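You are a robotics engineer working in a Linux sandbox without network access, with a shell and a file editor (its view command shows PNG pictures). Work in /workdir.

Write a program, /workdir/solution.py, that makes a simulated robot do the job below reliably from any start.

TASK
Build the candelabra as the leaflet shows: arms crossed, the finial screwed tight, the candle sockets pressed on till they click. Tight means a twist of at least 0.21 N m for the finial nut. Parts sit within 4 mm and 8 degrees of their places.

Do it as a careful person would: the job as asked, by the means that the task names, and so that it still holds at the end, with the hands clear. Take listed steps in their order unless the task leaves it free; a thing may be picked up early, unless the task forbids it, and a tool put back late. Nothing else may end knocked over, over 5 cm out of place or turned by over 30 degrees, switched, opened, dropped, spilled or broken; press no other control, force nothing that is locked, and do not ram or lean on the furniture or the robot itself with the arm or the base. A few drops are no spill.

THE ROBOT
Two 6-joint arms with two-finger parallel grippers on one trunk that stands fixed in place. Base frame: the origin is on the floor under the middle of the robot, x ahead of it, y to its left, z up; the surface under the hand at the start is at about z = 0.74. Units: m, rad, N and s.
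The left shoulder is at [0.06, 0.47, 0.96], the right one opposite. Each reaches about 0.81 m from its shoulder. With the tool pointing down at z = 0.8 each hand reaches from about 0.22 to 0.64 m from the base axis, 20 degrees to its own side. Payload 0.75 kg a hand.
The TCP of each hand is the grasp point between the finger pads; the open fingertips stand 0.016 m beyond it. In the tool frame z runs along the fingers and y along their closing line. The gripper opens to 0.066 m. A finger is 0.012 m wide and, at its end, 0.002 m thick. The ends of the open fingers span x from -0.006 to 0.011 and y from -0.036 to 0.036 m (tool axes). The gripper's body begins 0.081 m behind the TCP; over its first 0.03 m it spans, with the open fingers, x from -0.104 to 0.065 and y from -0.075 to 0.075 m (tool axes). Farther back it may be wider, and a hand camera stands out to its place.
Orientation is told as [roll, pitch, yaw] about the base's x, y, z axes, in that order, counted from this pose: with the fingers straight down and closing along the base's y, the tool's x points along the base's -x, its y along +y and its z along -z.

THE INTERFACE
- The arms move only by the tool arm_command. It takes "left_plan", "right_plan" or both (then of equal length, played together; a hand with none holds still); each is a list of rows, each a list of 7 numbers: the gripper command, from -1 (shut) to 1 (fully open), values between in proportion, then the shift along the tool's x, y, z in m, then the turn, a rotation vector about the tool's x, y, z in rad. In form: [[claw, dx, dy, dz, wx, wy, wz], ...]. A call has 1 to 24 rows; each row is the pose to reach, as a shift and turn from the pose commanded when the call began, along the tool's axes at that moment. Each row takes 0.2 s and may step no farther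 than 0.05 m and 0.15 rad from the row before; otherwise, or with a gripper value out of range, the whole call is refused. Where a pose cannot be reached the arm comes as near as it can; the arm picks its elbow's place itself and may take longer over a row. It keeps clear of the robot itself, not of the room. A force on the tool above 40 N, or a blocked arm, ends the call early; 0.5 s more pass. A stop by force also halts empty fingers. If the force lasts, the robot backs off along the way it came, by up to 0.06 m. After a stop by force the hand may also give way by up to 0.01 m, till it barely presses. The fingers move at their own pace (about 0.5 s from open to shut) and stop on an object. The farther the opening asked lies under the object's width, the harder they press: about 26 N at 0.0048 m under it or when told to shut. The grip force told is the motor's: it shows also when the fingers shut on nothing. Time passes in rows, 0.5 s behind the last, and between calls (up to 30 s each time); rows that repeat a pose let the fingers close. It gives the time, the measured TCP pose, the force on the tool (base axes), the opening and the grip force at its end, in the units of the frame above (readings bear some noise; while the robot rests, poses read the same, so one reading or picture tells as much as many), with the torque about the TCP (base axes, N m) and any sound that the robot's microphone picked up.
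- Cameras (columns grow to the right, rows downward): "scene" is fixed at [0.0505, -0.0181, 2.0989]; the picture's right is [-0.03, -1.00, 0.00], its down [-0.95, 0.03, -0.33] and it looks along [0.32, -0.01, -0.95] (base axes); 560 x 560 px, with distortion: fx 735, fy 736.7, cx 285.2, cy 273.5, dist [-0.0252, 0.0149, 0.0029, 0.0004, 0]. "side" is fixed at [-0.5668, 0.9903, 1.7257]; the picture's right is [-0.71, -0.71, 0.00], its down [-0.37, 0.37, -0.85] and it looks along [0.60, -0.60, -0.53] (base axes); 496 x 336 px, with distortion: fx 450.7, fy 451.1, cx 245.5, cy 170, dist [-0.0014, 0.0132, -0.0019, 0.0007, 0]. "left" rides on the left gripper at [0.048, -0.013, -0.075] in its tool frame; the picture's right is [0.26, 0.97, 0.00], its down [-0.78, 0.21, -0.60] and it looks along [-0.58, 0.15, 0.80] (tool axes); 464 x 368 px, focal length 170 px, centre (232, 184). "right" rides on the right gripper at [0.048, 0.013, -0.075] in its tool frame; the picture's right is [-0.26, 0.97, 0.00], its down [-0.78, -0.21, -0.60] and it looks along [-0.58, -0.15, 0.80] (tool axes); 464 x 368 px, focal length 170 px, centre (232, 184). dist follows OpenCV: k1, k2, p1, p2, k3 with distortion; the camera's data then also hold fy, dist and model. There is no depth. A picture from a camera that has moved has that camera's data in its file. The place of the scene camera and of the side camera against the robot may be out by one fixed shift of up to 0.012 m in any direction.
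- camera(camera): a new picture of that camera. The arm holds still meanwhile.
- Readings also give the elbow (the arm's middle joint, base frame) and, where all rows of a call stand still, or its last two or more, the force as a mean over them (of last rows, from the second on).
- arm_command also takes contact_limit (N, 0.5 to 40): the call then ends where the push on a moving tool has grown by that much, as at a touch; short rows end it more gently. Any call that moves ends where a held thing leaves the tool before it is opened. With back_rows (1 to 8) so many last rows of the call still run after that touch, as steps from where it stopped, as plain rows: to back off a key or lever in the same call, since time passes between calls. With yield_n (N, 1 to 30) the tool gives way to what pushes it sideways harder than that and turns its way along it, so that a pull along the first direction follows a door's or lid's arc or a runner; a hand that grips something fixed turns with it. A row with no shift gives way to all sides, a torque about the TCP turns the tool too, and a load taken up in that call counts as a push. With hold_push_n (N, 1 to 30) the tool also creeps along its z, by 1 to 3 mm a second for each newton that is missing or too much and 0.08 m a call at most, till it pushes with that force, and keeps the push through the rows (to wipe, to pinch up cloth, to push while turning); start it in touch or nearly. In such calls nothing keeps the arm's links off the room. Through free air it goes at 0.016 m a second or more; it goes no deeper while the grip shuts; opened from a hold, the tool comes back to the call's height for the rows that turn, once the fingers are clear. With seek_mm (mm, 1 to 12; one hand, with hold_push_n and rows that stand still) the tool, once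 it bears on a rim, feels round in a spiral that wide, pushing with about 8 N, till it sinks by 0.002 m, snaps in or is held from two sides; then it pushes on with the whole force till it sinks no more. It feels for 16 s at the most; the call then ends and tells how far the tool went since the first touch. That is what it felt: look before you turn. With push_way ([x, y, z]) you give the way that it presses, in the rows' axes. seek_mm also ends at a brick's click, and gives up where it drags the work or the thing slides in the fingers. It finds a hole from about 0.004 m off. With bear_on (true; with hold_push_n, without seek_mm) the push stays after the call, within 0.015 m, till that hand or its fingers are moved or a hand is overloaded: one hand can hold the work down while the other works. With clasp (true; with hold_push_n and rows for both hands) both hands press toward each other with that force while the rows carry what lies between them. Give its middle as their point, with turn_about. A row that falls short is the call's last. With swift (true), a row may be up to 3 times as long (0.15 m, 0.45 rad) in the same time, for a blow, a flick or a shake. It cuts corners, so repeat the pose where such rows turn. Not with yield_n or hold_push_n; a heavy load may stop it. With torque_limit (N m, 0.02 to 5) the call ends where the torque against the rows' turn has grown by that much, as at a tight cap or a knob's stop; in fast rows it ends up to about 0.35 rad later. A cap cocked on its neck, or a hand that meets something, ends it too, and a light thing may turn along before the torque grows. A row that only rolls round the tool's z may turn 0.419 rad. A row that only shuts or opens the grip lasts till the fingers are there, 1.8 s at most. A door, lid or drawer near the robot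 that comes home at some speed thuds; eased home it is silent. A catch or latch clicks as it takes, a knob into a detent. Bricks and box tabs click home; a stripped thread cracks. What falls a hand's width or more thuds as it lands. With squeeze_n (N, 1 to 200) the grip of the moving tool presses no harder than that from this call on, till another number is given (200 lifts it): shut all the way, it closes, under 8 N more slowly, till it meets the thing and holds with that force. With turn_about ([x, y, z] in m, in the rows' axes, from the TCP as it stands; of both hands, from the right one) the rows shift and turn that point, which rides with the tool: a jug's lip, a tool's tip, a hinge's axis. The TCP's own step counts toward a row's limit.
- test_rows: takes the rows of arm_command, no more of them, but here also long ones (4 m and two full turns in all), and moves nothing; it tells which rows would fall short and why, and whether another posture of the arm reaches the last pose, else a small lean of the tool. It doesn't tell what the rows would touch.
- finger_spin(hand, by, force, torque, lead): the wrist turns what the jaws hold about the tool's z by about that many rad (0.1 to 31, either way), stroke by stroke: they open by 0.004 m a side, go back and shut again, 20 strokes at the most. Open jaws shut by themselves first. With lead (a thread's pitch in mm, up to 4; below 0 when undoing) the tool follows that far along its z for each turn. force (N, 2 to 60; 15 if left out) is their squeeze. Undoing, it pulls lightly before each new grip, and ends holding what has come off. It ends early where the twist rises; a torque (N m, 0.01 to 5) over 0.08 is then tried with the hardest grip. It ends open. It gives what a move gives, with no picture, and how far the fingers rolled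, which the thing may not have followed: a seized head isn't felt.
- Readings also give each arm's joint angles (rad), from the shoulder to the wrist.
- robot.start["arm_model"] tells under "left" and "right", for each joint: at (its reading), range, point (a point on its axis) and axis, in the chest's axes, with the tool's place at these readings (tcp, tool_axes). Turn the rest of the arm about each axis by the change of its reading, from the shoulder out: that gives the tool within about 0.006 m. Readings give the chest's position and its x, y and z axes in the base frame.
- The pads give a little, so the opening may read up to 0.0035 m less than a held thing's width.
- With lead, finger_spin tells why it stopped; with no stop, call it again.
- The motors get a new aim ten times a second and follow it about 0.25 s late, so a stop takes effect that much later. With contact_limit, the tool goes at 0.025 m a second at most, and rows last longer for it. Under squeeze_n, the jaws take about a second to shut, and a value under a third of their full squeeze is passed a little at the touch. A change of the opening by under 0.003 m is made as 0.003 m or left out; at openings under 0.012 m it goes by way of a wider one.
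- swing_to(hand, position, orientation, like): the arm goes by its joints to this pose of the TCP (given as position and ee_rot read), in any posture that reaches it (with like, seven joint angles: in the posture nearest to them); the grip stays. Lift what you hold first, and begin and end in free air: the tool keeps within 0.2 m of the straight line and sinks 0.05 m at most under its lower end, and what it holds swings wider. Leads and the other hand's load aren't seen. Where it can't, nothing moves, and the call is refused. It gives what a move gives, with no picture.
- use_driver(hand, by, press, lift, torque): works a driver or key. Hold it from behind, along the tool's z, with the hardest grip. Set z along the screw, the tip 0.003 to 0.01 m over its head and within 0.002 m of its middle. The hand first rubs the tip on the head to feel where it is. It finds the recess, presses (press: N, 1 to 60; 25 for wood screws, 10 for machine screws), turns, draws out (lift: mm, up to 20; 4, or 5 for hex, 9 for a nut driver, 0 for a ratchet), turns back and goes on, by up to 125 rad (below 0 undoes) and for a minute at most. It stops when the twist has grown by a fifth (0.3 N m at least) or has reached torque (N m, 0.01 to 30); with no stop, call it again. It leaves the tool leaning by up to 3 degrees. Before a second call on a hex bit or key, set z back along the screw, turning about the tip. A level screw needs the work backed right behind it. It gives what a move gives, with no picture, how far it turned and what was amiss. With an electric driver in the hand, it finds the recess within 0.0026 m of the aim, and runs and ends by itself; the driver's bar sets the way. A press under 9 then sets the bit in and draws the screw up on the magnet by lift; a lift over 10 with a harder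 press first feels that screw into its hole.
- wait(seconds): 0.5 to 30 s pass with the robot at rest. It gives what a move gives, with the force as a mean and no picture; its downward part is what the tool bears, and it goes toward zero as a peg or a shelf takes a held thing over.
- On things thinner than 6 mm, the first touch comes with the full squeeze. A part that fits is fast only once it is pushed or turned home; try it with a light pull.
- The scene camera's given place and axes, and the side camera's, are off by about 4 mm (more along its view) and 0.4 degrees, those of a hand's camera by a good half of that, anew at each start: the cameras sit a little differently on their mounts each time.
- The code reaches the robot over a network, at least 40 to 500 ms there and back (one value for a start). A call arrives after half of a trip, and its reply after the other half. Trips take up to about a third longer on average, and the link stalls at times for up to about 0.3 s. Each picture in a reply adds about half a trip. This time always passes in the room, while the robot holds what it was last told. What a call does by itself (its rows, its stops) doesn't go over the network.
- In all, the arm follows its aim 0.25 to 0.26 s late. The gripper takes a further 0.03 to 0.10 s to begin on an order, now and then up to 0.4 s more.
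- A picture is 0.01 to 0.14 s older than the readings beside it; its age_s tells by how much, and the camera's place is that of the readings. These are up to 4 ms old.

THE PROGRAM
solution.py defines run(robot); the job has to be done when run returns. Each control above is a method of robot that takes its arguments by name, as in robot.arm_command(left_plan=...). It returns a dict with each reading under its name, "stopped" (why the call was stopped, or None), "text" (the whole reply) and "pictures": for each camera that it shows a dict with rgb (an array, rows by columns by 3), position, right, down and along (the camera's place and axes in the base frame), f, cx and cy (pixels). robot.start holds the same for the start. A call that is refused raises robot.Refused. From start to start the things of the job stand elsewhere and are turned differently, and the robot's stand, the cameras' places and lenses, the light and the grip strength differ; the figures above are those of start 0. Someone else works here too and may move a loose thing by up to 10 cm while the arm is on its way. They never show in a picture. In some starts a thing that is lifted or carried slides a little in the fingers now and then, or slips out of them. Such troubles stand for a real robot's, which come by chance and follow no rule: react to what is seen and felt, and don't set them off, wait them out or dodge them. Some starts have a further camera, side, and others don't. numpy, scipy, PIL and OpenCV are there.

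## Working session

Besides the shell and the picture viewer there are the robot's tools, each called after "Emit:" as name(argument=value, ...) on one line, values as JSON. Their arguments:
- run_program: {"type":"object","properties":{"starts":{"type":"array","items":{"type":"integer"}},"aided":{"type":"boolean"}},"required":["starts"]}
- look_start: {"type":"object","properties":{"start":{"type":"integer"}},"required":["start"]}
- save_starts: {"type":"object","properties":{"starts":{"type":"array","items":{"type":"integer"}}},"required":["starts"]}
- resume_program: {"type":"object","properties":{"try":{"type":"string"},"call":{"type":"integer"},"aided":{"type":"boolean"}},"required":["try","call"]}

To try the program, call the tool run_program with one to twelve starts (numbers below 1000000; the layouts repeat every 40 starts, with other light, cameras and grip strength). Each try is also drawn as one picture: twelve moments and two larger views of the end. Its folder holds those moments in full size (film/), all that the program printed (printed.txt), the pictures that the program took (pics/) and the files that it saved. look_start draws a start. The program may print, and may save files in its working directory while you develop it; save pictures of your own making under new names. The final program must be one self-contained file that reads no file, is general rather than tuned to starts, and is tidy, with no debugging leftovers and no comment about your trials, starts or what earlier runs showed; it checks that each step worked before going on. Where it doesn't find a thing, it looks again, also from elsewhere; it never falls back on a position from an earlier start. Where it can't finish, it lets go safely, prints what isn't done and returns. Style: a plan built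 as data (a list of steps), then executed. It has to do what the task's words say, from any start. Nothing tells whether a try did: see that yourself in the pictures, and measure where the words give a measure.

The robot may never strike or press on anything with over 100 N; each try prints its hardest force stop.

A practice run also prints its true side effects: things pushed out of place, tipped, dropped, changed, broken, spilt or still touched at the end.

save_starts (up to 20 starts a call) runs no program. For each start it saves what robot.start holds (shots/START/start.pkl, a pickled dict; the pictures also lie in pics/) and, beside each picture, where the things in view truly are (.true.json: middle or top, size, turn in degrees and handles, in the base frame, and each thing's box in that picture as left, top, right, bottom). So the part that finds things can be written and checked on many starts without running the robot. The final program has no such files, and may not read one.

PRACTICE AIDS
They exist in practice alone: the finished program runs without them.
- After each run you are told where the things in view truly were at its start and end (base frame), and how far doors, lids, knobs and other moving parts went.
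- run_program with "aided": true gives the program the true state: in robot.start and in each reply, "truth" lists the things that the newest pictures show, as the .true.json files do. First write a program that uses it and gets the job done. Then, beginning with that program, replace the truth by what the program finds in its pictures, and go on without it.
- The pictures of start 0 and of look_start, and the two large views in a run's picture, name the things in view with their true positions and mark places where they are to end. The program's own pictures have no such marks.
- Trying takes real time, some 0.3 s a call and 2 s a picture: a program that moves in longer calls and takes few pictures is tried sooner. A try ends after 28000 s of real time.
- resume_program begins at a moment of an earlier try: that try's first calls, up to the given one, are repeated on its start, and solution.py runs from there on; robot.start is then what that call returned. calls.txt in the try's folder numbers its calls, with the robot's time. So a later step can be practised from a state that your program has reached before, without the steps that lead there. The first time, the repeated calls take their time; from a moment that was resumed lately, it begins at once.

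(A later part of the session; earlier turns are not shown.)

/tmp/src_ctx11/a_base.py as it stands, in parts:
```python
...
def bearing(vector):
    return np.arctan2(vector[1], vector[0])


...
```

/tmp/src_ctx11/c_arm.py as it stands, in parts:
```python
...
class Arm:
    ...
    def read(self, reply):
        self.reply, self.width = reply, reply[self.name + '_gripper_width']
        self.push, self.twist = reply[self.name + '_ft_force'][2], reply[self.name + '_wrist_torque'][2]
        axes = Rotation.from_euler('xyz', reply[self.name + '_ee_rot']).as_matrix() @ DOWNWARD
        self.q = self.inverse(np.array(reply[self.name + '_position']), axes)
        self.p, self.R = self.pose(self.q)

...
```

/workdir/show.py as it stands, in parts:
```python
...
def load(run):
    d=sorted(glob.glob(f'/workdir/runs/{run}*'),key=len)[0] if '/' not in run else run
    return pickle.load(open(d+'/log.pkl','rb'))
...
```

```bash
cd /workdir && cat src/f_job.py src/g_run.py
```

```text
# ---------------------------------------------------------------- the steps of the job

STACKED = {'purple bead': 0.028, 'pink bead': 0.028, 'spacer': 0.013, 'arm': 0.014}
ROD_SIDE, PITCH = 0.0078, 0.00088
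STROKE = 2.7  # how far the wrist rolls to either side
TIGHT = 0.38  # the wrist's reading for a tight finial; it includes the wrist's own friction

# The height above a pin's flange at which a part comes to rest, that at which it has to find its way in, and how far
# it must sink from there to count as in.
CROWN = {'ring': (0, PIN_TOP - FLANGE, 0.004), 'socket': (0.0055, PIN_TOP - FLANGE, 0.004),
         'candle': (0.0205, 0.004 + CUP, 0.005)}

# Where to tap, one after the other, along and across the hand's heading (in steps of the search).
TAPS = np.array([(0, 0), (1, 0), (-1, 0), (0, 0.8), (0, -0.8), (2, 0), (-2, 0), (1.1, 0.9), (-1.1, -0.9), (1.1, -0.9),
                 (-1.1, 0.9), (3, 0), (-3, 0), (0, 1.7), (0, -1.7), (2.2, 1), (-2.2, -1), (2.2, -1), (-2.2, 1)])


def lane(start, end):
    """Cylinders over the way that the foot slides."""
    return np.array([(x, y, 0.07, TABLE, TABLE + 0.02) for x, y, _ in np.linspace(start, end, 12)])


def crown_over(place):
    """The cylinder that the candelabra's arms and drip rings will fill."""
    return np.array([(*place[:2], 0.122, TABLE, TABLE + 0.2)])


def overreach(bench, place):
    """How far the foot at this place is beyond each hand's reach; the finial's hand has to stand upright over it."""
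    finial = next(iter(bench.lying('finial')), bench.foot)
    return [apart(place, arm.shoulder) - reach
            for arm, reach in zip(sorted(bench.arms, key=lambda arm: apart(arm.shoulder, finial.p)), (0.553, 0.59))]


def choose_station(bench):
    """A place for the foot that both hands reach well and that few parts must be cleared from."""
    def cost(place):
        total = sum(40 * max(beyond + 0.03, 0) + 600 * max(beyond + 0.009, 0) for beyond in overreach(bench, place))
        total += 600 * max(0.068 - bench.lookup(bench.ground, place), 0) + 30 * max(0.31 - place[0], 0)
        for part in bench.loose:
            weight = {'rack': 50, 'candle': 50, 'arm': 2}.get(part.kind, 1)
            total += weight * (in_the_way(part, lane(bench.foot.p, place), 0.012) or
                               part.kind in CROWN and in_the_way(part, crown_over(place), 0.013))
        return total + 3 * apart(place, bench.foot.p)

    return min(np.array(list(itertools.product(np.arange(0.29, 0.41, 0.01), np.arange(-0.04, 0.041, 0.01), [TABLE]))),
               key=cost)


def clear(bench, hindered):
    """Set aside the parts for which `hindered` holds, the easiest first."""
    for _ in range(12):
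        parts = [part for part in bench.loose if part.kind not in ('rack', 'candle') and hindered(part)]
        if not parts:
            return
        carry(bench, set_aside(bench, min(parts, key=lambda part: bench.plan(part, [], 0, bench.columns(part)).cost)))
    raise Failed('the place round the foot does not get clear')


def cramped(bench, part, place, columns):
    """Whether a part near this place would be hard to pick up between these cylinders and the candles."""
    columns = np.vstack([columns, cylinders(*bench.lying('rack'), *bench.lying('candle'))])
    return apart(part.p, place) < 0.25 and bench.plan(part, [], 0, columns).cost > 2.5


def clear_lane(bench):
    """Choose the foot's station, and move away whatever lies in its way there."""
    station = choose_station(bench)
    bench.reserved = np.vstack([crown_over(station), lane(bench.foot.p, station)])
    foot = cylinders(*(part.moved(station) for part in bench.built))
    clear(bench, lambda part: in_the_way(part, bench.reserved[1:], 0.01) or cramped(bench, part, station, foot))
    return station


def clear_round(bench):
    """Move away the parts that could not be picked up from under the candelabra's arms."""
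    bench.reserved = crown_over(bench.foot.p)
    bars = [Part('arm', bench.foot.at(0, 0.105), rz(bench.foot.yaw + angle)) for angle in (0, np.pi / 2)]
    bare, crossed = cylinders(*bench.built), grounded(cylinders(*bench.built, *bars))
    before = {'spacer': bare, 'pink bead': bare, 'purple bead': crossed, 'arm': crossed}
    clear(bench, lambda part: cramped(bench, part, bench.foot.p, before.get(part.kind, bench.reserved)))


def rod_pose(foot, held, heading):
    return tool_pose(foot.moved(foot.p, rz(heading)), held)


def stand_off(arm, p, R):
    """The tool place above this one, and as far back as the arm allows, from which the camera has the foot in view."""
    places = [p + 0.125 * UP - back * np.cross(R[:, 1], UP) for back in (0.125, 0.08, 0.04, 0)]
    return next((place for place in places if arm.joints(place, R, 0.03) is not None), places[-1])


def pinch_rod(arm, foot, held, heading):
    """Close the fingers on the rod from this heading; gives the direction and the width that they measure."""
    arm.grip(0.034)
    arm.line(*rod_pose(foot, held, heading), 0.015)
    arm.settle(*rod_pose(foot, held, heading), 0.002)
    close_on(arm, foot)
    return bearing(arm.R[:, 1]), arm.width


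def rod_yaw(*pinches):
    """The yaw of the square rod that these pinches imply."""
    directions, widths = np.transpose(pinches)
    yaws = np.radians(np.arange(90))
    angles = directions - yaws[:, None]
    misfit = ROD_SIDE * (abs(np.cos(angles)) + abs(np.sin(angles))) - widths
    return yaws[np.argmin(misfit.var(axis=1) + 0.3 * misfit.mean(axis=1) ** 2)]


def drag(arm, goal, R):
    """Pull something heavy along: the command runs ahead by as much as the joints gave way on the first half."""
    path = arm.straight(goal, R, 0.008)
    half = max(len(path) // 2, min(len(path), 5))
    arm.follow(path[:half])
    lag = arm.q - arm.aim
    if apart(arm.p, goal) > 0.012:
        arm.send(list(np.linspace(arm.aim, path[-1] - lag, len(path) - half + 5)[1:]))
    arm.send(list(np.linspace(arm.aim, arm.q - arm.lag.mean(axis=0), 3)[1:]))


def slide_foot(bench):
    """Slide the foot by its rod to the station, and turn it on the way so that the arms will point to the corners."""
    station = clear_lane(bench)
    (foot, rod), options = bench.built, []
    for arm, (_, held), heading in itertools.product(bench.arms, holds(foot), HEADINGS):
        def cost(place, twist):
            pose = rod_pose(foot.moved(place), held, heading + twist)
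            return bench.best_pose(arm, [pose], 0.04, bench.columns(*bench.built), 0.12)[0]

        if cost(foot.p, 0) < np.inf:
            for step in (-0.45, 0.45):
                twists = [twist for twist in np.arange(-0.8, 0.81, 0.2)
                          if max(cost(station, twist), cost(station, twist + step)) < 4]
                total = max(cost(foot.p, 0), cost(foot.p, step), cost((foot.p + station) / 2, 0),
                            cost(station, 0), cost(station, step)) - 0.1 * len(twists)
                options.append((total, arm, held, heading, step, twists))
    total, arm, held, heading, step, twists = min(options, key=lambda option: option[0], default=[np.inf] * 6)
    if total == np.inf:
        raise Failed('no hand can slide the foot')
    p, R = rod_pose(foot, held, heading + step)
    arm.opening = 0.05
    bench.travel(arm, arm.joints(stand_off(arm, p, R), R, 0.1))
    locate(bench, arm, arm.look())
    p, R = rod_pose(foot, held, heading + step)
    arm.line(p + (stand_off(arm, p, R) - p) / 3, R)
    yaw = rod_yaw(pinch_rod(arm, foot, held, heading + step), pinch_rod(arm, foot, held, heading))
    most = 5 * apart(foot.p, station)
    heading += np.clip(min(twists + [0], key=lambda twist: abs(wrap(yaw + twist - np.pi / 4, np.pi / 2))), -most, most)
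    drag(arm, *rod_pose(foot.moved(station), held, heading))
    foot.p = rod.p = np.r_[(arm.p + arm.R @ held.p)[:2], TABLE]
    foot.R = rod.R = rz(rod_yaw((bearing(arm.R[:, 1]), arm.width), pinch_rod(arm, foot, held, heading + step)))
    arm.grip(0.04)
    arm.line(stand_off(arm, arm.p, arm.R))
    locate(bench, arm, arm.look())
    if apart(foot.p, station) > 0.025 or max(overreach(bench, foot.p)) > 0:
        raise Failed('the foot did not come to its station')


def locate(bench, arm, view, near=()):
    """Correct the candelabra's place by a hand's picture: as a whole, then the parts `near` by themselves."""
    hiding = [arm.holding()] if arm.held else []
    fit(bench.built, [view], shifts(0.007, 0.007), hiding)
    if bench.placed('arm'):
        fit(bench.built, [view], [turning(UP, 0.08)], hiding)
    if fit(bench.built, [view], shifts(0.001, 0.001, 0.0015), hiding) < 0.35:
        raise Failed('the candelabra is not where it was')
    hiding += [part for part in bench.others(*near) if part.kind != 'arm']
    if near and fit(near, [view], shifts(0.002, 0.002), hiding) < 0.35:
        raise Failed(f'the {near[0].kind} is not to be seen')


def pile(bench, base):
    """The pin at this base, if there is one, and what sits on it."""
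    return [part for part in bench.built if apart(part.p, base.p) < 0.02 and base is not bench.foot]


def offer(bench, arm, yaw, place, depth, step):
    """Bring the held part over its place, and tap about there until it sinks in by `depth`."""
    def mouth():
        return place.base.at(0, place.mouth)

    def pose():
        return tool_pose(arm.held.moved(mouth(), rz(yaw)), arm.held)

    bench.due = arm.held.kind, yaw, place
    p, R = pose()
    ahead = np.cross(R[:, 1], UP)
    forward = R[2, 2] < -0.95 and arm.joints(p + 0.04 * UP + 0.02 * ahead, R) is not None
    lookout = p + 0.04 * UP + 0.02 * ahead * forward
    bench.travel(arm, arm.joints(lookout, R, 0.2))
    for taps in (TAPS[:3], TAPS[:7], TAPS):
        view = arm.look()
        gauge(arm, view)
        locate(bench, arm, view, pile(bench, place.base))
        p, R = pose()
        for along, across in taps * step:
            arm.poise(p + along * ahead + across * R[:, 1], R, arm.held.p, 0.009, 0.0004)
            if arm.sink(arm.held.p, mouth()[2] - depth - 0.003) < mouth()[2] - depth:
                return
            arm.follow([arm.lowered(arm.q, arm.held.p, mouth()[2] + 0.014)])
        arm.line(lookout, R)
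    raise Failed(f'the {arm.held.kind} does not go on')


def lower_to(arm, z):
    """Lower the held part along what guides it; gives the height that it came to."""
    arm.line(arm.p + (z - arm.holding().p[2]) * UP, step=0.008)
    return arm.holding().p[2]


def check(bench, arm, part, near=()):
    """Make sure from above that a part of the candelabra sits where it belongs."""
    view = arm.look()
    locate(bench, arm, view, near)
    for bar in bench.placed('arm') if not near else ():
        fit([bar], [view], [turning(UP, 0.06)], bench.others(bar))
    seen = part.moved(part.p)
    support = fit([seen], [view], shifts(0.001, 0.001, 0.001), bench.others(part))
    if support < 0.4 or view.tint(seen) < 0.3 or np.linalg.norm(seen.p - part.p) > 0.0035:
        raise Failed(f'the {part.kind} does not sit in its place')


def inspect(bench, arm, yaw=0.0):
    """Count the part that was due as built, if it passes the check."""
    kind, _, place = bench.due
    bench.built.append(Part(kind, place.base.at(0, place.rest), rz(yaw)))
    try:
        check(bench, arm, bench.built[-1], pile(bench, place.base))
    except Failed:
        bench.built.pop()
        raise
    bench.due = None


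def on_rod(bench):
    """The next place on the rod."""
    return Place(bench.foot, COLLAR + sum(STACKED.get(part.kind, 0) for part in bench.built), ROD_TOP)


def stack_top(bench):
    return bench.foot.at(0, on_rod(bench).rest)


def thread(bench, kind):
    """Put a bead or the spacer on the rod, as far down as the hand has room."""
    def release():
        return bench.foot.at(0, max(on_rod(bench).rest, ROD_TOP - 0.08))

    arm, goal = take(bench, kind, likenesses(Part(kind, release() + 0.01 * UP)), ROD_TOP + TABLE + 0.03 - release()[2])
    offer(bench, arm, goal.yaw, on_rod(bench), 0.005, 0.003)
    lower_to(arm, release()[2] + 0.001)
    let_go(arm, ROD_TOP + TABLE + 0.025 - arm.p[2])
    inspect(bench, arm)


def thread_arm(bench):
    """Put an arm on the square of the rod; the second goes across the first."""
    first = bench.placed('arm')
    yaws = first[0].yaw + np.array([-0.5, 0.5]) * np.pi if first else bench.foot.yaw + np.arange(4) * np.pi / 2
    seat = stack_top(bench) + 0.01 * UP
    arm, goal = take(bench, 'arm', [Part('arm', seat, rz(yaw)) for yaw in yaws], ROD_TOP + TABLE + 0.04 - seat[2])
    offer(bench, arm, goal.yaw, on_rod(bench), 0.005, 0.002)
    through = bench.foot.p[2] + SQUARE_TOP - 0.007
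    arm.sink(arm.held.p, through - 0.002)
    start = arm.aim

    def swing_to(angle):
        twist = arm.inverse(arm.p, rz(angle) @ arm.R) - arm.inverse(arm.p, arm.R)
        arm.send(list(np.linspace(arm.aim, start + twist, 6)[1:]))

    for swing in (0.07, 0, -0.07, -0.14, 0, 0.14, 0.22, 0.3, 0, -0.22, -0.3, -0.4, -0.5, -0.6, -0.7, -0.8, 0, 0.4, 0.5,
                  0.6, 0.7, 0.8):
        if arm.holding().p[2] < through:
            break
        swing_to(swing)
        if abs(arm.twist) > 0.19:
            swing_to(swing + 0.11 * np.sign(arm.twist))
            break
    else:
        raise Failed('the arm does not go on the square')
    lower_to(arm, stack_top(bench)[2])
    inspect(bench, arm, let_go(arm, ROD_TOP + TABLE + 0.04 - arm.p[2]).yaw)


def roll(arm, angle, pace, **options):
    arm.send(list(np.linspace(arm.aim, arm.aim + ROLL_JOINT * angle, int(abs(angle) / pace) + 2)[1:]), **options)


def bear(arm, angle):
    """Lean on what is held, or ease off, by turning the shoulder's command."""
    arm.send(list(np.linspace(arm.aim, arm.aim + SHOULDER_JOINT * angle, int(abs(angle) / 0.008) + 2)[1:]))


def start_finial(bench):
    """Set the finial on the rod's tip and give it a first turn; a light pull tells whether the thread has caught."""
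    arm, goal = take(bench, 'finial', likenesses(Part('finial', bench.foot.at(0, ROD_TOP))), 0.03)
    yaw = goal.yaw + arm.inverse(*tool_pose(goal, arm.held))[5] + 2.3
    for _ in range(4):
        offer(bench, arm, yaw, on_rod(bench), 0.0015, 0.0015)
        roll(arm, STROKE - arm.aim[5], 0.24)
        height = arm.p[2]
        bear(arm, -0.05)
        if arm.p[2] < height + 0.003:
            bear(arm, 0.025)
            arm.held = bench.due = None
            bench.built.append(Part('finial', bench.foot.at(0, ROD_TOP - 0.005)))
            return arm.grip(0.046)
        arm.line(arm.p + 0.03 * UP)
    raise Failed('the finial does not catch the thread')


def grip_finial(bench, arm, angle):
    """Take the finial on the rod, with the wrist's axis on the rod's and at this angle, and lean on it."""
    finial, = bench.placed('finial')
    arm.grip(0.046)
    roll(arm, angle - arm.aim[5], 0.39)
    locate(bench, arm, arm.look())
    p, R = finial.at(0, 0.03), attitude(bearing(arm.R[:, 1]) - np.pi / 2)
    arm.poise(p, R, np.zeros(3), 0.004, 0.0005)
    arm.sink(np.zeros(3), p[2])
    close_on(arm, finial)
    bear(arm, 0.02)


def screw_finial(bench):
    """Run the finial down, stroke by stroke, and tighten it by the flats. Leaning on it keeps the foot still."""
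    finial, = bench.placed('finial')
    arm = min(bench.arms, key=lambda arm: (arm.aim is arm.rest, apart(arm.shoulder, finial.p)))
    if arm.aim is arm.rest:
        arm.opening = 0.046
        bench.travel(arm, arm.joints(finial.at(0, 0.065), attitude(bearing(finial.p - arm.shoulder)), 0.1))
    for _ in range(12):
        grip_finial(bench, arm, -STROKE)
        roll(arm, 2 * STROKE, 0.24, torque_limit=0.12)
        finial.p[2] = max(finial.p[2] - PITCH * (arm.q[5] + STROKE) / (2 * np.pi), stack_top(bench)[2])
        seated = arm.reply['stopped']
        arm.send([arm.q - arm.lag.mean(axis=0)])
        if seated and finial.p[2] < stack_top(bench)[2] + 2 * PITCH:
            break
    else:
        raise Failed('the finial does not run down')
    arm.grip(0.046)
    arm.line(arm.p + 0.035 * UP)
    arm.reset(arm.aim)
    grip_finial(bench, arm, -1.0)
    widths = [arm.width]
    for _ in range(2):
        bear(arm, -0.02)
        grip_finial(bench, arm, -1.0 + len(widths) * np.pi / 12)
        widths.append(arm.width)
    if np.argmin(widths) < 2:
        bear(arm, -0.02)
        grip_finial(bench, arm, -1.0 + np.argmin(widths) * np.pi / 12)
    twists = [0]
    while np.mean(twists[-2:]) < TIGHT:
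        if len(twists) > 25:
            raise Failed('the finial does not get tight')
        roll(arm, 0.04, 0.02)
        twists.append(arm.twist)
    print(f'The finial is tightened to {np.mean(twists[-2:]):.2f} N m.')
    arm.send([arm.q - arm.lag.mean(axis=0)])
    arm.grip(0.046)
    arm.line(arm.p + LOOK * UP)
    finial.p = stack_top(bench)
    check(bench, arm, finial)
    bench.built += [Part('pin', part.at(x, FLANGE)) for part in bench.placed('arm') for x in (-PIN, PIN)]


def crown(bench, kind):
    """Put a ring, socket or candle on the next pin that lacks one, beginning far from the candles' rack."""
    rest, mouth, depth = CROWN[kind]
    pin = max((pin for pin in bench.placed('pin') if all(part.kind != kind for part in pile(bench, pin))),
              key=lambda pin: apart(pin.p, bench.arms[1].shoulder))
    arm, goal = take(bench, kind, likenesses(Part(kind, pin.at(0, rest + 0.004))), mouth - rest + 0.035)
    for _ in range(3):
        offer(bench, arm, goal.yaw, Place(pin, rest, mouth), depth, 0.0015)
        if lower_to(arm, pin.p[2] + rest) < pin.p[2] + rest + 0.0045:
            break
        lower_to(arm, pin.p[2] + mouth + 0.02)
    else:
        raise Failed(f'the {kind} sticks on the way down')
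    let_go(arm, LOOK)
    inspect(bench, arm)


def press_socket(bench):
    """Press the last socket straight down, with both fingertips on its rim, until it clicks."""
    socket, opening = bench.placed('socket')[-1], 0.022
    ways = [(np.array([0.007 if lean else 0.002, 0, 0.016]), attitude(heading, lean))
            for lean in (0, 0.1, 0.2, 0.3, 0.4) for heading in HEADINGS]
    poses = [(socket.at(0, CUP) - R @ tip, R) for tip, R in ways]
    arm, index = bench.best_hand(poses, opening, bench.columns(socket), 0.035)
    if index is None:
        raise Failed('no hand can press the socket')
    (tip, R), arm.opening = ways[index], opening
    bench.travel(arm, arm.joints(poses[index][0] + 0.035 * UP, R))
    check(bench, arm, socket, pile(bench, socket))
    arm.poise(socket.at(0, CUP) - R @ tip, R, tip, 0.009, 0.0006)
    arm.sink(tip, socket.p[2] + CUP)
    start, lead = arm.aim, arm.compliance(tip)
    for force in np.arange(4, 37, 3):
        arm.send([start + force * lead] * 2)
        clicked = arm.heard('snap', 'click')
        if clicked or arm.push > 26:
            break
    arm.send([start])
    arm.line(arm.p + LOOK * UP, R, 0.012)
    if not clicked:
        raise Failed('the socket does not click')
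    socket.p[2] -= 0.0015


PLAN = [
    ('find the parts', Bench.survey),
    ('bring the foot within reach of both hands', slide_foot),
    ('clear the table round the foot', clear_round),
    ('thread the first purple bead', thread, 'purple bead'),
    ('thread the spacer', thread, 'spacer'),
    ('thread the pink bead', thread, 'pink bead'),
    ('thread the first arm', thread_arm),
    ('thread the second purple bead', thread, 'purple bead'),
    ('thread the second arm across the first', thread_arm),
    ('start the finial on its thread', start_finial),
    ('screw the finial tight', screw_finial),
    *[(f'put on drip ring {n}', crown, 'ring') for n in (1, 2, 3, 4)],
    *[step for n in (1, 2, 3, 4) for step in ((f'put on socket {n}', crown, 'socket'),
                                              (f'press socket {n} until it clicks', press_socket))],
    *[(f'put in candle {n}', crown, 'candle') for n in (1, 2, 3, 4)],
    ('take the hands away', Bench.park),
]


def withdraw(bench, arm):
    """Draw a hand back from whatever it was doing, and put down what it still holds."""
    arm.read(bench.robot.wait(seconds=0.5))
    if arm.held:
        arm.grip(0)
    if arm.width < EMPTY or not arm.held:
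        arm.held = None
        arm.grip(min(arm.width + 0.011, WIDEST))
    top = max([TABLE + 0.03] + [top for x, y, _, _, top in bench.columns() if apart((x, y), arm.p) < 0.1])
    with contextlib.suppress(Failed):
        arm.line(arm.p + np.clip(top + 0.045 - arm.p[2], 0.01, 0.15) * UP, step=0.015)
    arm.reset(arm.aim)
    if arm.held:
        put_back(bench, arm)


def clear_hands(bench):
    for arm in bench.arms:
        if arm.aim is not arm.rest:
            withdraw(bench, arm)
    bench.park()


def recover(bench):
    """Clear the hands and look at the table afresh; tells whether the step has turned out to be done."""
    clear_hands(bench)
    return bench.built and bench.scan()


def attempt(bench, text, action, *arguments):
    """Do one step, again if need be; tells whether it was done."""
    for arm in bench.arms:
        arm.balks = []
    for tries in range(6):
        try:
            if not (tries and recover(bench)):
                action(bench, *arguments)
            return True
        except (Failed, bench.robot.Refused) as trouble:
            print(f'Could not {text}: {trouble}.')
            for arm in bench.arms:
                arm.balks.append(arm.q)
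    return False


def run(robot):
    bench, left = Bench(robot), list(PLAN)
    while left and attempt(bench, *left[0]):
        left.pop(0)
    if left:
        with contextlib.suppress(Failed, robot.Refused):
            clear_hands(bench)
    print('Not done: ' + '; '.join(step[0] for step in left) + '.' if left else 'The candelabra is built.')
```

```bash
cd /workdir && cat dev/wrap.py; cat st.py; cat t45.py; cat dev/under.py; cat dev/drop2.py
```

```text
# ======== development wrapper
import pickle, os, sys, time, traceback, base64, zlib
np.set_printoptions(precision=4, suppress=True, linewidth=200)
VERBOSE = False
D = dict(views=[], fits=[], calls=[], states={}, notes=[])
NAME = {'foot': 'candelabra foot', 'arm': 'candelabra arm', 'ring': 'drip ring', 'spacer': 'gem spacer', 'finial': 'finial nut',
        'purple bead': 'faceted bead', 'pink bead': 'faceted bead', 'candle': 'taper candle'}
class Spy:
    def __init__(s, robot, n): s.r = robot; s.start = robot.start; s.Refused = robot.Refused; s.n = n; s.t = 0; s.truth = None; s.rgb = None
    def __getattr__(s, name):
        f = getattr(s.r, name)
        def g(**kw):
            s.n += 1
            r = f(**kw); s.t = r.get('time', s.t); s.truth = r.get('truth', s.truth)
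            if name == 'camera': s.pic = r['pictures'][kw['camera']]; s.rgb = s.pic['rgb']
            else:
                extra = [l[:260] for l in r['text'].split('\n') if not l.startswith(('left_', 'right_', 'chest', 'time')) and 'joints allow' not in l and l.strip()]
                if name != 'test_rows' and (r.get('stopped') or 'heard' in r['text'] or 'short' in r['text']): say('  !', name, extra)
            return r
        return g
LINES = []
def say(*a): LINES.append(' '.join(map(str, ['[%d %.0fs]' % (ROBOT.n, ROBOT.t), *a])))
def snap(parts): return [(p.kind, p.p.copy(), p.R.copy()) for p in parts]
def wrap_look(cls):
    old = cls.look
    def look(self):
        v = old(self); v.id = len(D['views'])
        D['views'].append(dict(rgb=ROBOT.rgb, given=getattr(self, 'given', None) and (self.given.c, self.given.R), pic={k: x for k, x in ROBOT.pic.items() if k != 'rgb'}, c=v.c, R=v.R, q=v.q, f=v.f, h=getattr(self, 'name', 'scene'), width=getattr(self, 'width', 0), truth=ROBOT.truth,
                               n=ROBOT.n, by=sys._getframe(1).f_code.co_name, error=self.error.copy()))
        return v
    cls.look = look
wrap_look(Arm); wrap_look(Overhead)
_fit = fit
def fit(parts, views, freedom, others=()):
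    by = sys._getframe(1).f_code.co_name; before = snap(parts)
    s = _fit(parts, views, freedom, others)
    if by not in ('detect', 'sightings', 'identify', '<genexpr>', 'agreement', '<listcomp>', 'find_due', 'guesses'):
        D['fits'].append(dict(view=views[0].id, by=by, before=before, after=snap(parts), support=s, others=snap(others)))
        if by == 'gone' and s > .62: pass
        elif VERBOSE or s < .45 or by != 'locate' or parts[0].kind != 'foot': say('   fit', len(D['fits']) - 1, by, parts[0].kind, 'sup %.2f' % s, 'd', ((parts[0].p - before[0][1]) * 1e3).round(1), np.degrees(turn_of(parts[0].R @ before[0][2].T)).round(1))
    return s
_send = Arm.send
def send(self, aims, **kw):
    try: _send(self, aims, **kw)
    finally: D['calls'].append(dict(n=ROBOT.n, h=self.name, by=sys._getframe(1).f_code.co_name, aim=self.aim.copy(), q=self.q.copy(), F=self.reply[self.name + '_ft_force'], M=self.reply[self.name + '_wrist_torque'], w=self.width, gf=self.reply[self.name + '_gripper_force']))
Arm.send = send
_sink = Arm.sink
def sink(self, offset, z):
    a = self.p + self.R @ offset; r = _sink(self, offset, z)
    say('   sink from', a, 'to', self.p + self.R @ offset, 'want %.4f' % z, 'F', self.reply[self.name + '_ft_force']); return r
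Arm.sink = sink
_identify = identify
def identify(views, guess, others):
    s, p = _identify(views, guess, others)
    if views:
        D['fits'].append(dict(view=views[0].id, views=[v.id for v in views], by='identify', before=snap([guess]), after=snap([p]), support=s, others=snap(others)))
    say('   fit', len(D['fits']) - 1, 'identify', p.kind, len(views), 'views sup %.2f' % s, p.middle, 'tilt %.0f' % np.degrees(np.arccos(p.R[2, 2])), 'yaw %.0f' % np.degrees(bearing(p.R[:, 2]))); return s, p
_scan = Bench.search
def scan(self, *a):
    _scan(self, *a); say('  scan', [(p.kind[:4], *(p.p[:2] * 1e3).round().astype(int).tolist(), round(float(getattr(p, 'score', 0)), 2)) + (() if p.upright else ('lying',)) for p in self.built[:1] + self.loose])
Bench.search = scan
_pull = pull_clear
def pull_clear(bench, part):
    say('  pull', part.kind, part.middle); r = _pull(bench, part); say('  pulled', r); return r
_pick = pick_up
def pick_up(bench, move):
    say('  pick', move.part.kind, move.part.p[:2], move.arm.name, 'cost %.2f lean %.2f' % (move.cost, np.arccos(-tool_pose(move.part.moved(move.part.p, move.axes), move.held)[1][2, 2])), '->', move.goal and move.goal.p)
    _pick(bench, move); a = move.arm
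    say('  held', (a.held.p * 1e3).round(1), 'w', a.width, 'gf', a.reply[a.name + '_gripper_force'])
def state(bench):
    return dict(n=ROBOT.n, arms=[(a.error, a.mount, a.aim, a.aim is a.rest, a.opening, a.held and snap([a.held])[0], a.lag) for a in bench.arms], overhead=(bench.overhead.error, bench.overhead.given.c, bench.overhead.given.R),
                loose=snap(bench.loose), built=snap(bench.built), rest={k: v for k, v in bench.__dict__.items() if k in ('reserved',)}, backdrop=None,
                mat=None if bench.mat is None else np.packbits(bench.mat))
def restore(robot, S):
    class R0: pass
    r0 = R0(); r0.start = dict(robot.start)
    if 'left_position' not in r0.start: r0.start.update(robot.wait(seconds=0.5))
    r0.start['pictures'] = {k: robot.camera(camera=k)['pictures'][k] for k in ('left', 'right', 'scene')}
    bench = Bench(r0); bench.robot = bench.overhead.robot = robot
    for a, (e, m, aim, rest, o, h, lag) in zip(bench.arms, S['arms']):
        a.robot = robot; a.error, a.mount, a.aim, a.opening, a.held = e, m, a.rest if rest else aim, o, h and Part(*h); a.read(a.reply)
    bench.overhead.error = S['overhead'][0]
    bench.loose = [Part(*p) for p in S['loose']]; bench.built = [Part(*p) for p in S['built']]; bench.__dict__.update(S['rest'])
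    ch = Map([], *AREA); sh = len(ch.x), len(ch.y)
    bench.mat = np.unpackbits(S['mat'])[:sh[0] * sh[1]].reshape(sh) > 0
    bench.clutter = [(np.ones((1, 1)), 0)]; bench.ground = None
    return bench
_run = run
def run(robot):
    global ROBOT, Bench
    S = pickle.loads(zlib.decompress(base64.b64decode(RESUME))) if RESUME else None
    ROBOT = Spy(robot, S['n'] if S else 0); t0 = time.time()
    for k, (text, action, *args) in enumerate(PLAN):
        def step(bench, *a, action=action, text=text, k=k):
            if k not in D['states']: D['states'][k] = state(bench); D['states'][k]['maps'] = [(np.float16(f), t) for f, t in bench.clutter], None if bench.ground is None else np.float16(bench.ground)
            say('== step', k, text, 'real %.0f' % (time.time() - t0))
            return action(bench, *a)
        PLAN[k] = (text, step, *args)
    if STOP: del PLAN[STOP:]
    if S:
        del PLAN[:FIRST]
        b = restore(ROBOT, S); b.clutter = [(np.float32(f), t) for f, t in S['maps'][0]]; b.ground = np.float32(S['maps'][1])
        Bench = lambda robot: b
    global print
    print = say
    try: _run(ROBOT)
    except Failed: pass
    except Exception: say('FAILED ' + traceback.format_exc()[-900:])
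    finally:
        del print
        open('printed_full.txt', 'w').write('\n'.join(LINES))
        print('\n'.join([l[:900 if 'File' in l else 150] for l in LINES if 'FAILED' in l or 'Could not' in l or 'is built' in l or ('!' in l and 'snap' not in l and 'torque grew' not in l) or 'N m' in l][-14:] + [l for l in LINES if '== step' in l][-1:]))
        print('end real %.0f' % (time.time() - t0)); pickle.dump(D, open('log.pkl', 'wb'))
# offline: bench=bench_at(run, step)
exec(open('/workdir/show.py').read().split("if __name__")[0])
def bench_at(run,step):
    D=load(run);S=D['states'][step];b=Bench(Fake(0))
    for a,(e,m,aim,rest,o,h,lag) in zip(b.arms,S['arms']):
        a.error,a.mount,a.aim,a.opening,a.held=e,m,a.rest if rest else aim,o,h and Part(*h);a.q=a.aim+a.lag.mean(axis=0);a.p,a.R=a.pose(a.q)
    b.overhead.error=S['overhead'][0]
    b.loose=[Part(*p) for p in S['loose']];b.built=[Part(*p) for p in S['built']];b.__dict__.update(S['rest'])
    b.clutter=[(np.float32(f),t) for f,t in S['maps'][0]];b.ground=np.float32(S['maps'][1])
    b.mat=np.unpackbits(S['mat'])[:b.ground.size].reshape(b.ground.shape)>0
    return b
def plot(b,name='v/m.png',extra=()):
    sc=3;im=np.zeros((*b.ground.shape,3),np.uint8);im[b.ground>0]=(90,140,90);im[b.clutter[0][0]<=0]=(0,140,200);im[b.clutter[1][0]<=0]=(0,0,200)
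    im=cv2.resize(im[::-1,::-1],None,fx=2,fy=2,interpolation=cv2.INTER_NEAREST);H,W=im.shape[:2]
    for p in b.loose+b.built+list(extra):
        for x,y,r,_,_ in cylinders(p): cv2.circle(im,(int(W-(y-AREA[0][1])*1000),int(H-(x-AREA[0][0])*1000)),int(r*1000),(255,255,255),1)
        if p in b.loose: cv2.putText(im,p.kind[:4],(int(W-(p.p[1]-AREA[0][1])*1000)+14,int(H-(p.p[0]-AREA[0][0])*1000)),0,.45,(0,255,255),1)
    cv2.imwrite(name,im)
def views_of(D,b,ids):
    out=[]
    for i in ids:
        v=D['views'][i]
        if v['h']=='scene':
            w=View(dict(v['pic'],rgb=v['rgb']));e=b.overhead.error;w.c,w.R=w.c+e[:3],turn(e[3:])@w.R
        else:
            a=b.arms[v['h']=='right'];w=View(dict(v['pic'],rgb=v['rgb']));w.c,w.R=a.camera(v['q']);p,R=a.pose(v['q'])
            w.hide_fingers([p+finger_points(v['width'],side,(0.016,-0.06))@R.T for side in(-1,1)])
        w.id=i;out.append(w)
    return out
# t45.py RUN call... : hand views at these calls with the last fits drawn
exec(open('/workdir/st.py').read())
run=sys.argv[1]; D=load(run); b=bench_at(run,1); ims=[]
for n in map(int,sys.argv[2:]):
    i=next(i for i,v in enumerate(D['views']) if v['n']>=n); v=views_of(D,b,[i])[0]; im=cv2.resize(np.uint8(v.rgb),None,fx=2,fy=2,interpolation=cv2.INTER_CUBIC)
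    for f,col in zip([f for f in D['fits'] if f['view']==i][::-1][:2][::-1],[(0,255,255),(255,255,0)]):
        for q in v.project(edges([Part(*p) for p in f['after']],v,[Part(*p) for p in f['others']])[0]): cv2.circle(im,tuple((q*2+.5).astype(int)),1,col,-1)
    ims.append(cv2.putText(cv2.resize(im,(928,736))[60:600,130:830].copy(),'%d %s'%(D['views'][i]['n'],D['views'][i]['by']),(5,20),0,.6,(255,0,0),2))
ims+=[0*ims[0]]*(len(ims)%2)
cv2.imwrite('v/m.png',np.vstack([np.hstack(ims[k:k+2]) for k in range(0,len(ims),2)])[...,::-1])
RNG = np.random.default_rng()
def misplace(bench):
    clear_round(bench); n = 0
    for k, kind in zip(RNG.permutation(4), RNG.permutation(['ring', 'socket', 'ring', 'socket'])):
        for _ in range(8):
            spot = resting(kind, bench.foot.p + RNG.uniform(.105, .125) * level(bench.foot.yaw + k * np.pi / 2 + RNG.uniform(-.3, .3)), np.eye(3))
            if spot.p[0] < .225 or in_the_way(spot, bench.columns(*bench.built), .015): continue
            moves = [bench.plan(p, likenesses(spot), LOOK, bench.columns(p)) for p in bench.lying(kind) if apart(p.p, bench.foot.p) > .15]
            m = min(moves, key=lambda m: m.cost)
            if m.cost < 4:
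                pick_up(bench, m); put_down(bench, m.arm, m.goal); say('  PUT', kind, spot.p); break
PLAN[2] = ('misplace', misplace)
_draw = draw_out
def draw_out(bench, part):
    say('  draw', part.kind, part.middle); r = _draw(bench, part); say('  drawn', r); return r
RNG = np.random.default_rng()
_travel = Bench.travel
def travel(self, arm, goal, margin=0.02):
    arm.dropping = bool(arm.held and self.due and not arm.balks and RNG.random() < {'ring': .15, 'socket': .3, 'candle': .3}.get(arm.held.kind, .6))
    try: _travel(self, arm, goal, margin)
    finally: arm.dropping = False
Bench.travel = travel
_send0 = Arm.send
def send0(self, aims, **kw):
    if not getattr(self, 'dropping', False): return _send0(self, aims, **kw)
    self.dropping = False; steps = []
    for a, b in zip([self.aim, *aims], aims):
        count = self.rows_between(a, b); steps += [a + (b - a) * (k + 1) / count for k in range(count)]
    k = min(RNG.integers(2, 11), len(steps) - 1)
    _send0(self, steps[:k]); say('  DROP', self.held.kind, self.p, k, len(steps))
    self.opening = min(self.width + .012, WIDEST)
    _send0(self, steps[k:k + 1]); self.grip(0); raise Failed('dropped')
Arm.send = send0
```

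```bash
cd /workdir && ls runs | tail -30; grep -n "Could not" runs/067_start201/printed_full.txt | head -40
```

```text
063_start43
063_start44
063_start47
063_start48
063_start49
063_start51
063_start52
064_start106
064_start107
064_start122
064_start123
064_start124
064_start129
064_start131
064_start132
065_start200
065_start201
065_start202
065_start203
065_start204
065_start205
065_start206
065_start207
065_start208
065_start209
066_start208
067_start201
067_start202
067_start207
067_start208
43:[160 301s] Could not misplace: the socket is not where it was.
165:[523 1322s] Could not thread the first purple bead: the purple bead is not where it was.
297:[866 2294s] Could not thread the second arm across the first: the socket is not where it was.
376:[1099 3077s] Could not thread the second arm across the first: the fingers did not close on the socket.
454:[1326 3813s] Could not thread the second arm across the first: the arm is not where it was.
597:[1829 4678s] Could not put on drip ring 3: the ring sticks on the way down.
680:[2048 5370s] Could not put on drip ring 3: the candelabra is not where it was.
775:[2312 6190s] Could not put on socket 1: the socket is not where it was.
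849:[2516 6855s] Could not put on socket 1: there is no way to move the socket.
924:[2724 7565s] Could not put on socket 1: there is no way to move the socket.
998:[2925 8256s] Could not put on socket 1: there is no way to move the socket.
1006:[2933 8301s] Could not put on socket 1: there is no way to move the socket.
1014:[2934 8301s] Could not put on socket 1: there is no way to move the socket.
```

```bash
cd /workdir && awk -F'[][ ]' '$2>=1520 && $2<=2050' runs/067_start201/printed_full.txt | grep -v "sink from" | cut -c1-200 | head -120
```

```text
[1535 4168s] The finial is tightened to 0.39 N m.
[1539 4171s]    fit 551 check arm sup 0.75 d [0. 0. 0.] [0.  0.  0.2]
[1539 4171s]    fit 552 check arm sup 0.69 d [0. 0. 0.] [ 0.   0.  -4.6]
[1539 4171s]    fit 553 check finial sup 1.00 d [-0.3  0.  -0.1] [0. 0. 0.]
[1539 4171s] == step 11 put on drip ring 1 real 2632
[1539 4171s]   pick ring [ 0.3299 -0.1704] right cost 1.64 lean 0.45 -> [0.386  0.0971 0.8754]
[1545 4191s]    fit 554 confirm ring sup 0.80 d [-1.3  0.4  0. ] [0. 0. 0.]
[1551 4199s]    fit 555 gauge ring sup 0.89 d [ 0.7 -0.3  1.4] [-0.   1.2 -0. ]
[1551 4199s]   held [ 4.1  0.3 21. ] w 0.0509 gf 31.7
[1553 4204s]    fit 556 gauge ring sup 0.80 d [-0.  -0.5  0.1] [-0.5  0.1 -0. ]
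[1553 4204s]    fit 560 locate pin sup 0.83 d [-0.1  0.1  0. ] [0. 0. 0.]
[1574 4241s]    fit 561 gauge ring sup 0.26 d [-0.4  0.9  0. ] [-0.6  0.1  0. ]
[1574 4241s]    fit 562 gauge ring sup 0.59 d [-0.7 -3.5 -4.1] [-13.2   2.6   0.1]
[1574 4241s]    fit 566 locate pin sup 0.78 d [-0.  -0.1  0. ] [0. 0. 0.]
[1589 4266s]    fit 570 locate pin sup 0.60 d [ 0.1 -0.1  0. ] [0. 0. 0.]
[1589 4266s]    fit 571 check ring sup 0.73 d [-0.5 -0.7  1.3] [0. 0. 0.]
[1589 4266s] == step 12 put on drip ring 2 real 2695
[1589 4266s]   pick ring [ 0.6009 -0.3251] right cost 0.24 lean 0.30 -> [0.2581 0.0947 0.9188]
[1591 4272s]    fit 572 confirm ring sup 0.96 d [2.  1.1 0. ] [0. 0. 0.]
[1600 4282s]    fit 573 gauge ring sup 0.93 d [-0.2  0.1  0.2] [ 0.  -0.1  0. ]
[1600 4282s]   held [ 1.5  0.1 20.1] w 0.0502 gf 31.4
[1602 4287s]    fit 574 gauge ring sup 0.82 d [ 0.1 -0.4  0.2] [-0.6  0.1  0. ]
[1602 4287s]    fit 578 locate pin sup 0.71 d [ 0.1 -0.3  0. ] [0. 0. 0.]
[1611 4302s]    fit 582 locate pin sup 0.76 d [1.1 1.9 0. ] [0. 0. 0.]
[1611 4302s]    fit 583 check ring sup 0.83 d [-0.1 -0.3  0.7] [0. 0. 0.]
[1611 4302s] == step 13 put on drip ring 3 real 2716
[1611 4302s]   pick ring [ 0.2702 -0.0724] right cost 1.47 lean 0.78 -> [ 0.3944 -0.0406  0.9209]
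[1613 4307s]    fit 584 confirm ring sup 0.53 d [-0.8  5.1  0. ] [0. 0. 0.]
[1613 4307s]    fit 585 identify ring 1 views sup 0.60 [ 0.2657 -0.0586  0.747 ] tilt 180 yaw -80
[1621 4317s]    fit 586 gauge ring sup 0.86 d [-0.1 -0.2  2.1] [1.1 0.2 0. ]
[1621 4317s]   held [10.1  0.2 18.3] w 0.0502 gf 31.8
[1623 4320s]    fit 587 gauge ring sup 0.52 d [ 2.2 -2.6 -4. ] [-1.7 -1.4 -0. ]
[1623 4320s]    fit 588 gauge ring sup 0.61 d [ 5.  -5.4 -3.7] [-2.8 -2.3 -0. ]
[1623 4320s]    fit 589 locate foot sup 0.40 d [-2.1 -1.3  0. ] [0. 0. 0.]
[1623 4320s]    fit 590 locate foot sup 0.40 d [0. 0. 0.] [ 0.   0.  -0.2]
[1623 4320s]    fit 591 locate foot sup 0.40 d [0.2 0.  0. ] [0. 0. 0.]
[1623 4320s]    fit 592 locate pin sup 0.47 d [-2.5 -0.5  0. ] [0. 0. 0.]
[1645 4357s]    fit 593 gauge ring sup 0.59 d [ 0.5 -0.1 -0. ] [-0. -0. -0.]
[1645 4357s]    fit 594 gauge ring sup 0.58 d [ 3.4 -4.3 -4.7] [-9.1 -7.7 -0.1]
[1645 4357s]    fit 598 locate pin sup 0.45 d [-0.1  0.4  0. ] [0. 0. 0.]
[1691 4438s]    fit 599 gauge ring sup 0.63 d [ 0.  -0.1 -0.2] [0. 0. 0.]
[1691 4438s]    fit 600 gauge ring sup 0.57 d [ 5.7 -6.5 -3.7] [-9.8 -8.3 -0. ]
[1691 4438s]    fit 604 locate pin sup 0.42 d [-0.5  0.   0. ] [0. 0. 0.]
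[1713 4475s]    fit 605 gauge ring sup 0.62 d [-0.3  0.  -0.2] [0.3 0.2 0. ]
[1713 4475s]    fit 606 gauge ring sup 0.57 d [ 5.7 -6.2 -3.6] [-10.   -8.4  -0. ]
[1713 4475s]    fit 607 locate foot sup 0.44 d [0.  1.5 0. ] [0. 0. 0.]
[1713 4475s]    fit 610 locate pin sup 0.47 d [ 1.1 -1.8  0. ] [0. 0. 0.]
[1734 4512s]    fit 611 gauge ring sup 0.62 d [0.1 0.  0.3] [-0.5 -0.4 -0. ]
[1734 4512s]    fit 612 gauge ring sup 0.57 d [ 4.1 -4.6 -4.1] [-10.2  -8.6  -0. ]
[1734 4512s]    fit 614 locate foot sup 0.45 d [0. 0. 0.] [0.  0.  0.2]
[1734 4512s]    fit 616 locate pin sup 0.47 d [-0.8  0.5  0. ] [0. 0. 0.]
[1759 4555s]    fit 617 gauge ring sup 0.61 d [-0.3 -0.  -0.3] [0.3 0.2 0. ]
[1759 4555s]    fit 618 gauge ring sup 0.58 d [ 4.8 -5.3 -4.1] [-9.5 -8.  -0. ]
[1759 4555s]    fit 622 locate pin sup 0.48 d [ 0.  -1.2  0. ] [0. 0. 0.]
[1813 4649s]    fit 623 gauge ring sup 0.63 d [-0.1  0.  -0. ] [-0.1 -0.1 -0. ]
[1813 4649s]    fit 624 gauge ring sup 0.62 d [ 5.2 -5.4 -3.7] [-9.8 -8.3 -0.1]
[1813 4649s]    fit 628 locate pin sup 0.44 d [-0.2  1.9  0. ] [0. 0. 0.]
[1829 4678s] Could not put on drip ring 3: the ring sticks on the way down.
[1835 4686s]    fit 629 gauge ring sup 0.57 d [-0.2  0.  -0.1] [-0.4 -0.8  0. ]
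[1835 4686s]    fit 630 gauge ring sup 0.64 d [ 0.9 -0.2  2.1] [-3.  -5.3  0. ]
[1842 4694s]    fit 631 confirm ring sup 0.69 d [-5.5  4.1  0. ] [0. 0. 0.]
[1846 4705s]    fit 632 find_foot foot sup 0.48 d [-2.8  1.8  0. ] [0. 0. 0.]
[1846 4705s]    fit 640 gone socket sup 0.01 d [ 0. -0.  0.] [0. 0. 0.]
[1846 4705s]    fit 642 guesses socket sup 0.16 d [-0.   0.2  0. ] [0. 0. 0.]
[1846 4705s]    fit 643 guesses socket sup 0.06 d [-0.6 -0.8  0. ] [0. 0. 0.]
[1846 4705s]    fit 644 guesses socket sup 0.02 d [-1.1 -0.6  0. ] [0. 0. 0.]
[1846 4705s]    fit 645 guesses socket sup 0.39 d [0.2 0.6 0. ] [0. 0. 0.]
[1846 4705s]    fit 646 guesses socket sup 0.25 d [0.7 0.1 0. ] [0. 0. 0.]
[1846 4705s]    fit 647 guesses socket sup 0.19 d [0.3 0.3 0. ] [-0.  -0.  -0.7]
[1846 4705s]    fit 648 guesses socket sup 0.11 d [-0.8 -0.1  0. ] [-0.  -0.   1.3]
[1846 4705s]    fit 649 guesses socket sup 0.28 d [ 0.3 -0.6  0. ] [ 0.  -0.   2.1]
[1846 4705s]    fit 650 guesses socket sup 0.14 d [-0.1  0.5  0. ] [ 0. -0. -1.]
[1846 4705s]    fit 651 guesses socket sup 0.19 d [-0.3  0.6  0. ] [-0.   0.  -0.8]
[1846 4705s]    fit 652 guesses socket sup 0.17 d [1.9 0.9 0. ] [-0.   0.  -3.6]
[1846 4705s]    fit 653 guesses socket sup 0.25 d [0.3 1.5 0. ] [0.  0.  3.1]
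[1846 4705s]    fit 654 guesses socket sup 0.26 d [-0.4 -0.6  0. ] [-0.   0.   0.3]
[1846 4705s]    fit 655 guesses socket sup 0.20 d [-0.4  1.1  0. ] [-0.   0.   0.7]
[1846 4705s]    fit 656 guesses socket sup 0.24 d [ 0.3 -0.1  0. ] [ 0. -0. -1.]
[1846 4705s]    fit 657 guesses socket sup 0.26 d [0.  1.7 0. ] [-0.  -0.  -0.3]
[1846 4705s]    fit 658 guesses socket sup 0.31 d [1.8 2.3 0. ] [-0.  -0.  -4.2]
[1855 4730s]    fit 659 identify socket 3 views sup 0.00 [ 0.5436 -0.1993  0.757 ] tilt 0 yaw 0
[1862 4759s]    fit 660 identify socket 3 views sup 0.00 [ 0.5444 -0.2478  0.7534] tilt 90 yaw -11
[1876 4807s]    fit 661 identify socket 3 views sup 0.00 [ 0.5255 -0.0926  0.757 ] tilt 0 yaw 0
[1880 4825s]    fit 662 identify socket 2 views sup 0.00 [ 0.5357 -0.1401  0.757 ] tilt 0 yaw 0
[1890 4858s]    fit 663 identify socket 3 views sup 0.58 [0.246  0.1337 0.7534] tilt 90 yaw 5
[1900 4898s]    fit 664 identify socket 3 views sup 0.00 [ 0.4902 -0.2365  0.757 ] tilt 0 yaw 0
[1900 4898s]    fit 665 identify socket 3 views sup 0.00 [ 0.4959 -0.2435  0.7534] tilt 90 yaw -19
[1915 4960s]    fit 666 identify socket 3 views sup 0.00 [ 0.4946 -0.0537  0.7534] tilt 90 yaw 171
[1915 4960s]    fit 667 identify socket 3 views sup 0.05 [ 0.4989 -0.0213  0.7534] tilt 90 yaw -108
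[1919 4989s]    fit 668 identify socket 2 views sup 0.36 [0.2571 0.0518 0.7574] tilt 72 yaw -28
[1964 5070s]    fit 669 guesses socket sup 0.27 d [-0.7  0.7  0. ] [0. 0. 0.]
[1964 5070s]    fit 670 guesses socket sup 0.36 d [-1.  -1.6  0. ] [0. 0. 0.]
[1964 5070s]    fit 671 guesses socket sup 0.38 d [-0.9  2.1  0. ] [0. 0. 0.]
[1964 5070s]    fit 672 guesses socket sup 0.08 d [-0.3  0.6  0. ] [0. 0. 0.]
[1964 5070s]    fit 673 guesses socket sup 0.23 d [1.  1.2 0. ] [0. 0. 0.]
[1964 5070s]    fit 674 guesses socket sup 0.18 d [-0.8  0.   0. ] [0. 0. 0.]
[1964 5070s]    fit 675 guesses socket sup 0.22 d [0.5 1.2 0. ] [0. 0. 0.]
[1964 5070s]    fit 676 guesses socket sup 0.05 d [-0.3  0.1  0. ] [0. 0. 0.]
[1964 5070s]    fit 677 guesses socket sup 0.10 d [ 0.1 -0.6  0. ] [0. 0. 0.]
[1964 5070s]    fit 678 guesses socket sup 0.25 d [1.9 0.1 0. ] [0. 0. 0.]
[1964 5070s]    fit 679 guesses socket sup 0.27 d [ 2.5 -1.   0. ] [-0.   0.   7.5]
[1964 5070s]    fit 680 guesses socket sup 0.26 d [ 2.6 -0.1  0. ] [0.  0.  3.8]
[1964 5070s]    fit 681 guesses socket sup 0.24 d [-2.5  0.3  0. ] [0.  0.  5.5]
[1964 5070s]    fit 682 guesses socket sup 0.13 d [-3.2  1.4  0. ] [-0.   0.  -0.2]
[1964 5070s]    fit 683 guesses socket sup 0.21 d [2.6 0.7 0. ] [ 0.  -0.  -1.2]
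[1964 5070s]    fit 684 guesses socket sup 0.11 d [ 1.7 -1.2  0. ] [ 0.  -0.   4.2]
[1964 5070s]    fit 685 guesses socket sup 0.34 d [ 0.9 -0.1  0. ] [0.  0.  5.6]
[1968 5088s]    fit 686 identify socket 1 views sup 0.38 [0.695  0.3199 0.757 ] tilt 0 yaw 0
[1970 5091s]    fit 687 identify socket 1 views sup 0.47 [0.7066 0.3202 0.757 ] tilt 0 yaw 0
[1975 5106s]    fit 688 identify socket 1 views sup 0.40 [ 0.683  -0.569   0.7536] tilt 80 yaw -30
[1975 5106s]    fit 689 identify socket 1 views sup 0.48 [ 0.679  -0.5722  0.7536] tilt 80 yaw -11
[1975 5106s]    fit 690 identify socket 1 views sup 0.41 [ 0.6762 -0.6021  0.7536] tilt 80 yaw -1
[1977 5112s]    fit 691 identify socket 1 views sup 0.24 [ 0.6827 -0.5599  0.7534] tilt 90 yaw -35
[1977 5112s]    fit 692 identify socket 1 views sup 0.29 [ 0.6784 -0.5746  0.757 ] tilt 0 yaw 0
[1982 5130s]    fit 693 identify socket 2 views sup 0.35 [ 0.5187 -0.5086  0.7536] tilt 80 yaw 163
[1984 5144s]    fit 694 identify socket 1 views sup 0.33 [ 0.6954 -0.0773  0.7534] tilt 90 yaw -71
[1984 5144s]    fit 695 identify socket 1 views sup 0.28 [ 0.6823 -0.0954  0.757 ] tilt 0 yaw 0
[1987 5154s]    fit 696 identify socket 1 views sup 0.00 [ 0.532  -0.5221  0.7536] tilt 80 yaw -50
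[1987 5154s]    fit 697 identify socket 1 views sup 0.02 [ 0.5421 -0.4763  0.7534] tilt 90 yaw 154
[1987 5154s]    fit 698 identify socket 1 views sup 0.02 [ 0.5304 -0.5594  0.7534] tilt 90 yaw 93
```

```bash
cd /workdir && cat > t46.py <<'E'
exec(open('/workdir/st.py').read())
D=load('067_start201')
for v in D['views']:
    if 1530<v['n']<1850 and v['truth']:
        print(v['n'],v['h'],v['by'],[(t['name'][:14],np.round(t.get('middle',t.get('top')),4).tolist(),t.get('turn')) for t in v['truth'] if 'arm' in t['name'] or 'foot' in t['name']])
for f in D['fits'][548:632]:
    if f['by'] in('locate','check') and f['before'][0][0]=='foot':
        print(D['views'][f['view']]['n'], '%.2f'%f['support'], f['after'][0][1].round(4), [round(np.degrees(bearing(p[2][:,0])),1) for p in f['after'] if p[0] in('arm','foot')])
for c in D['calls']:
    if 1611<=c['n']<=1626: print(c['n'],c['h'],c['by'],c['F'],(c['q']-c['aim']).round(3))
E
python3 t46.py 2>&1 | cut -c1-260 | head -90
```

```text
Traceback (most recent call last):
  File "/workdir/t46.py", line 5, in <module>
    print(v['n'],v['h'],v['by'],[(t['name'][:14],np.round(t.get('middle',t.get('top')),4).tolist(),t.get('turn')) for t in v['truth'] if 'arm' in t['name'] or 'foot' in t['name']])
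                                                 ~~~~~~~~^^^^^^^^^^^^^^^^^^^^^^^^^^^^^^^^
TypeError: unsupported operand type(s) for *: 'NoneType' and 'float'
```

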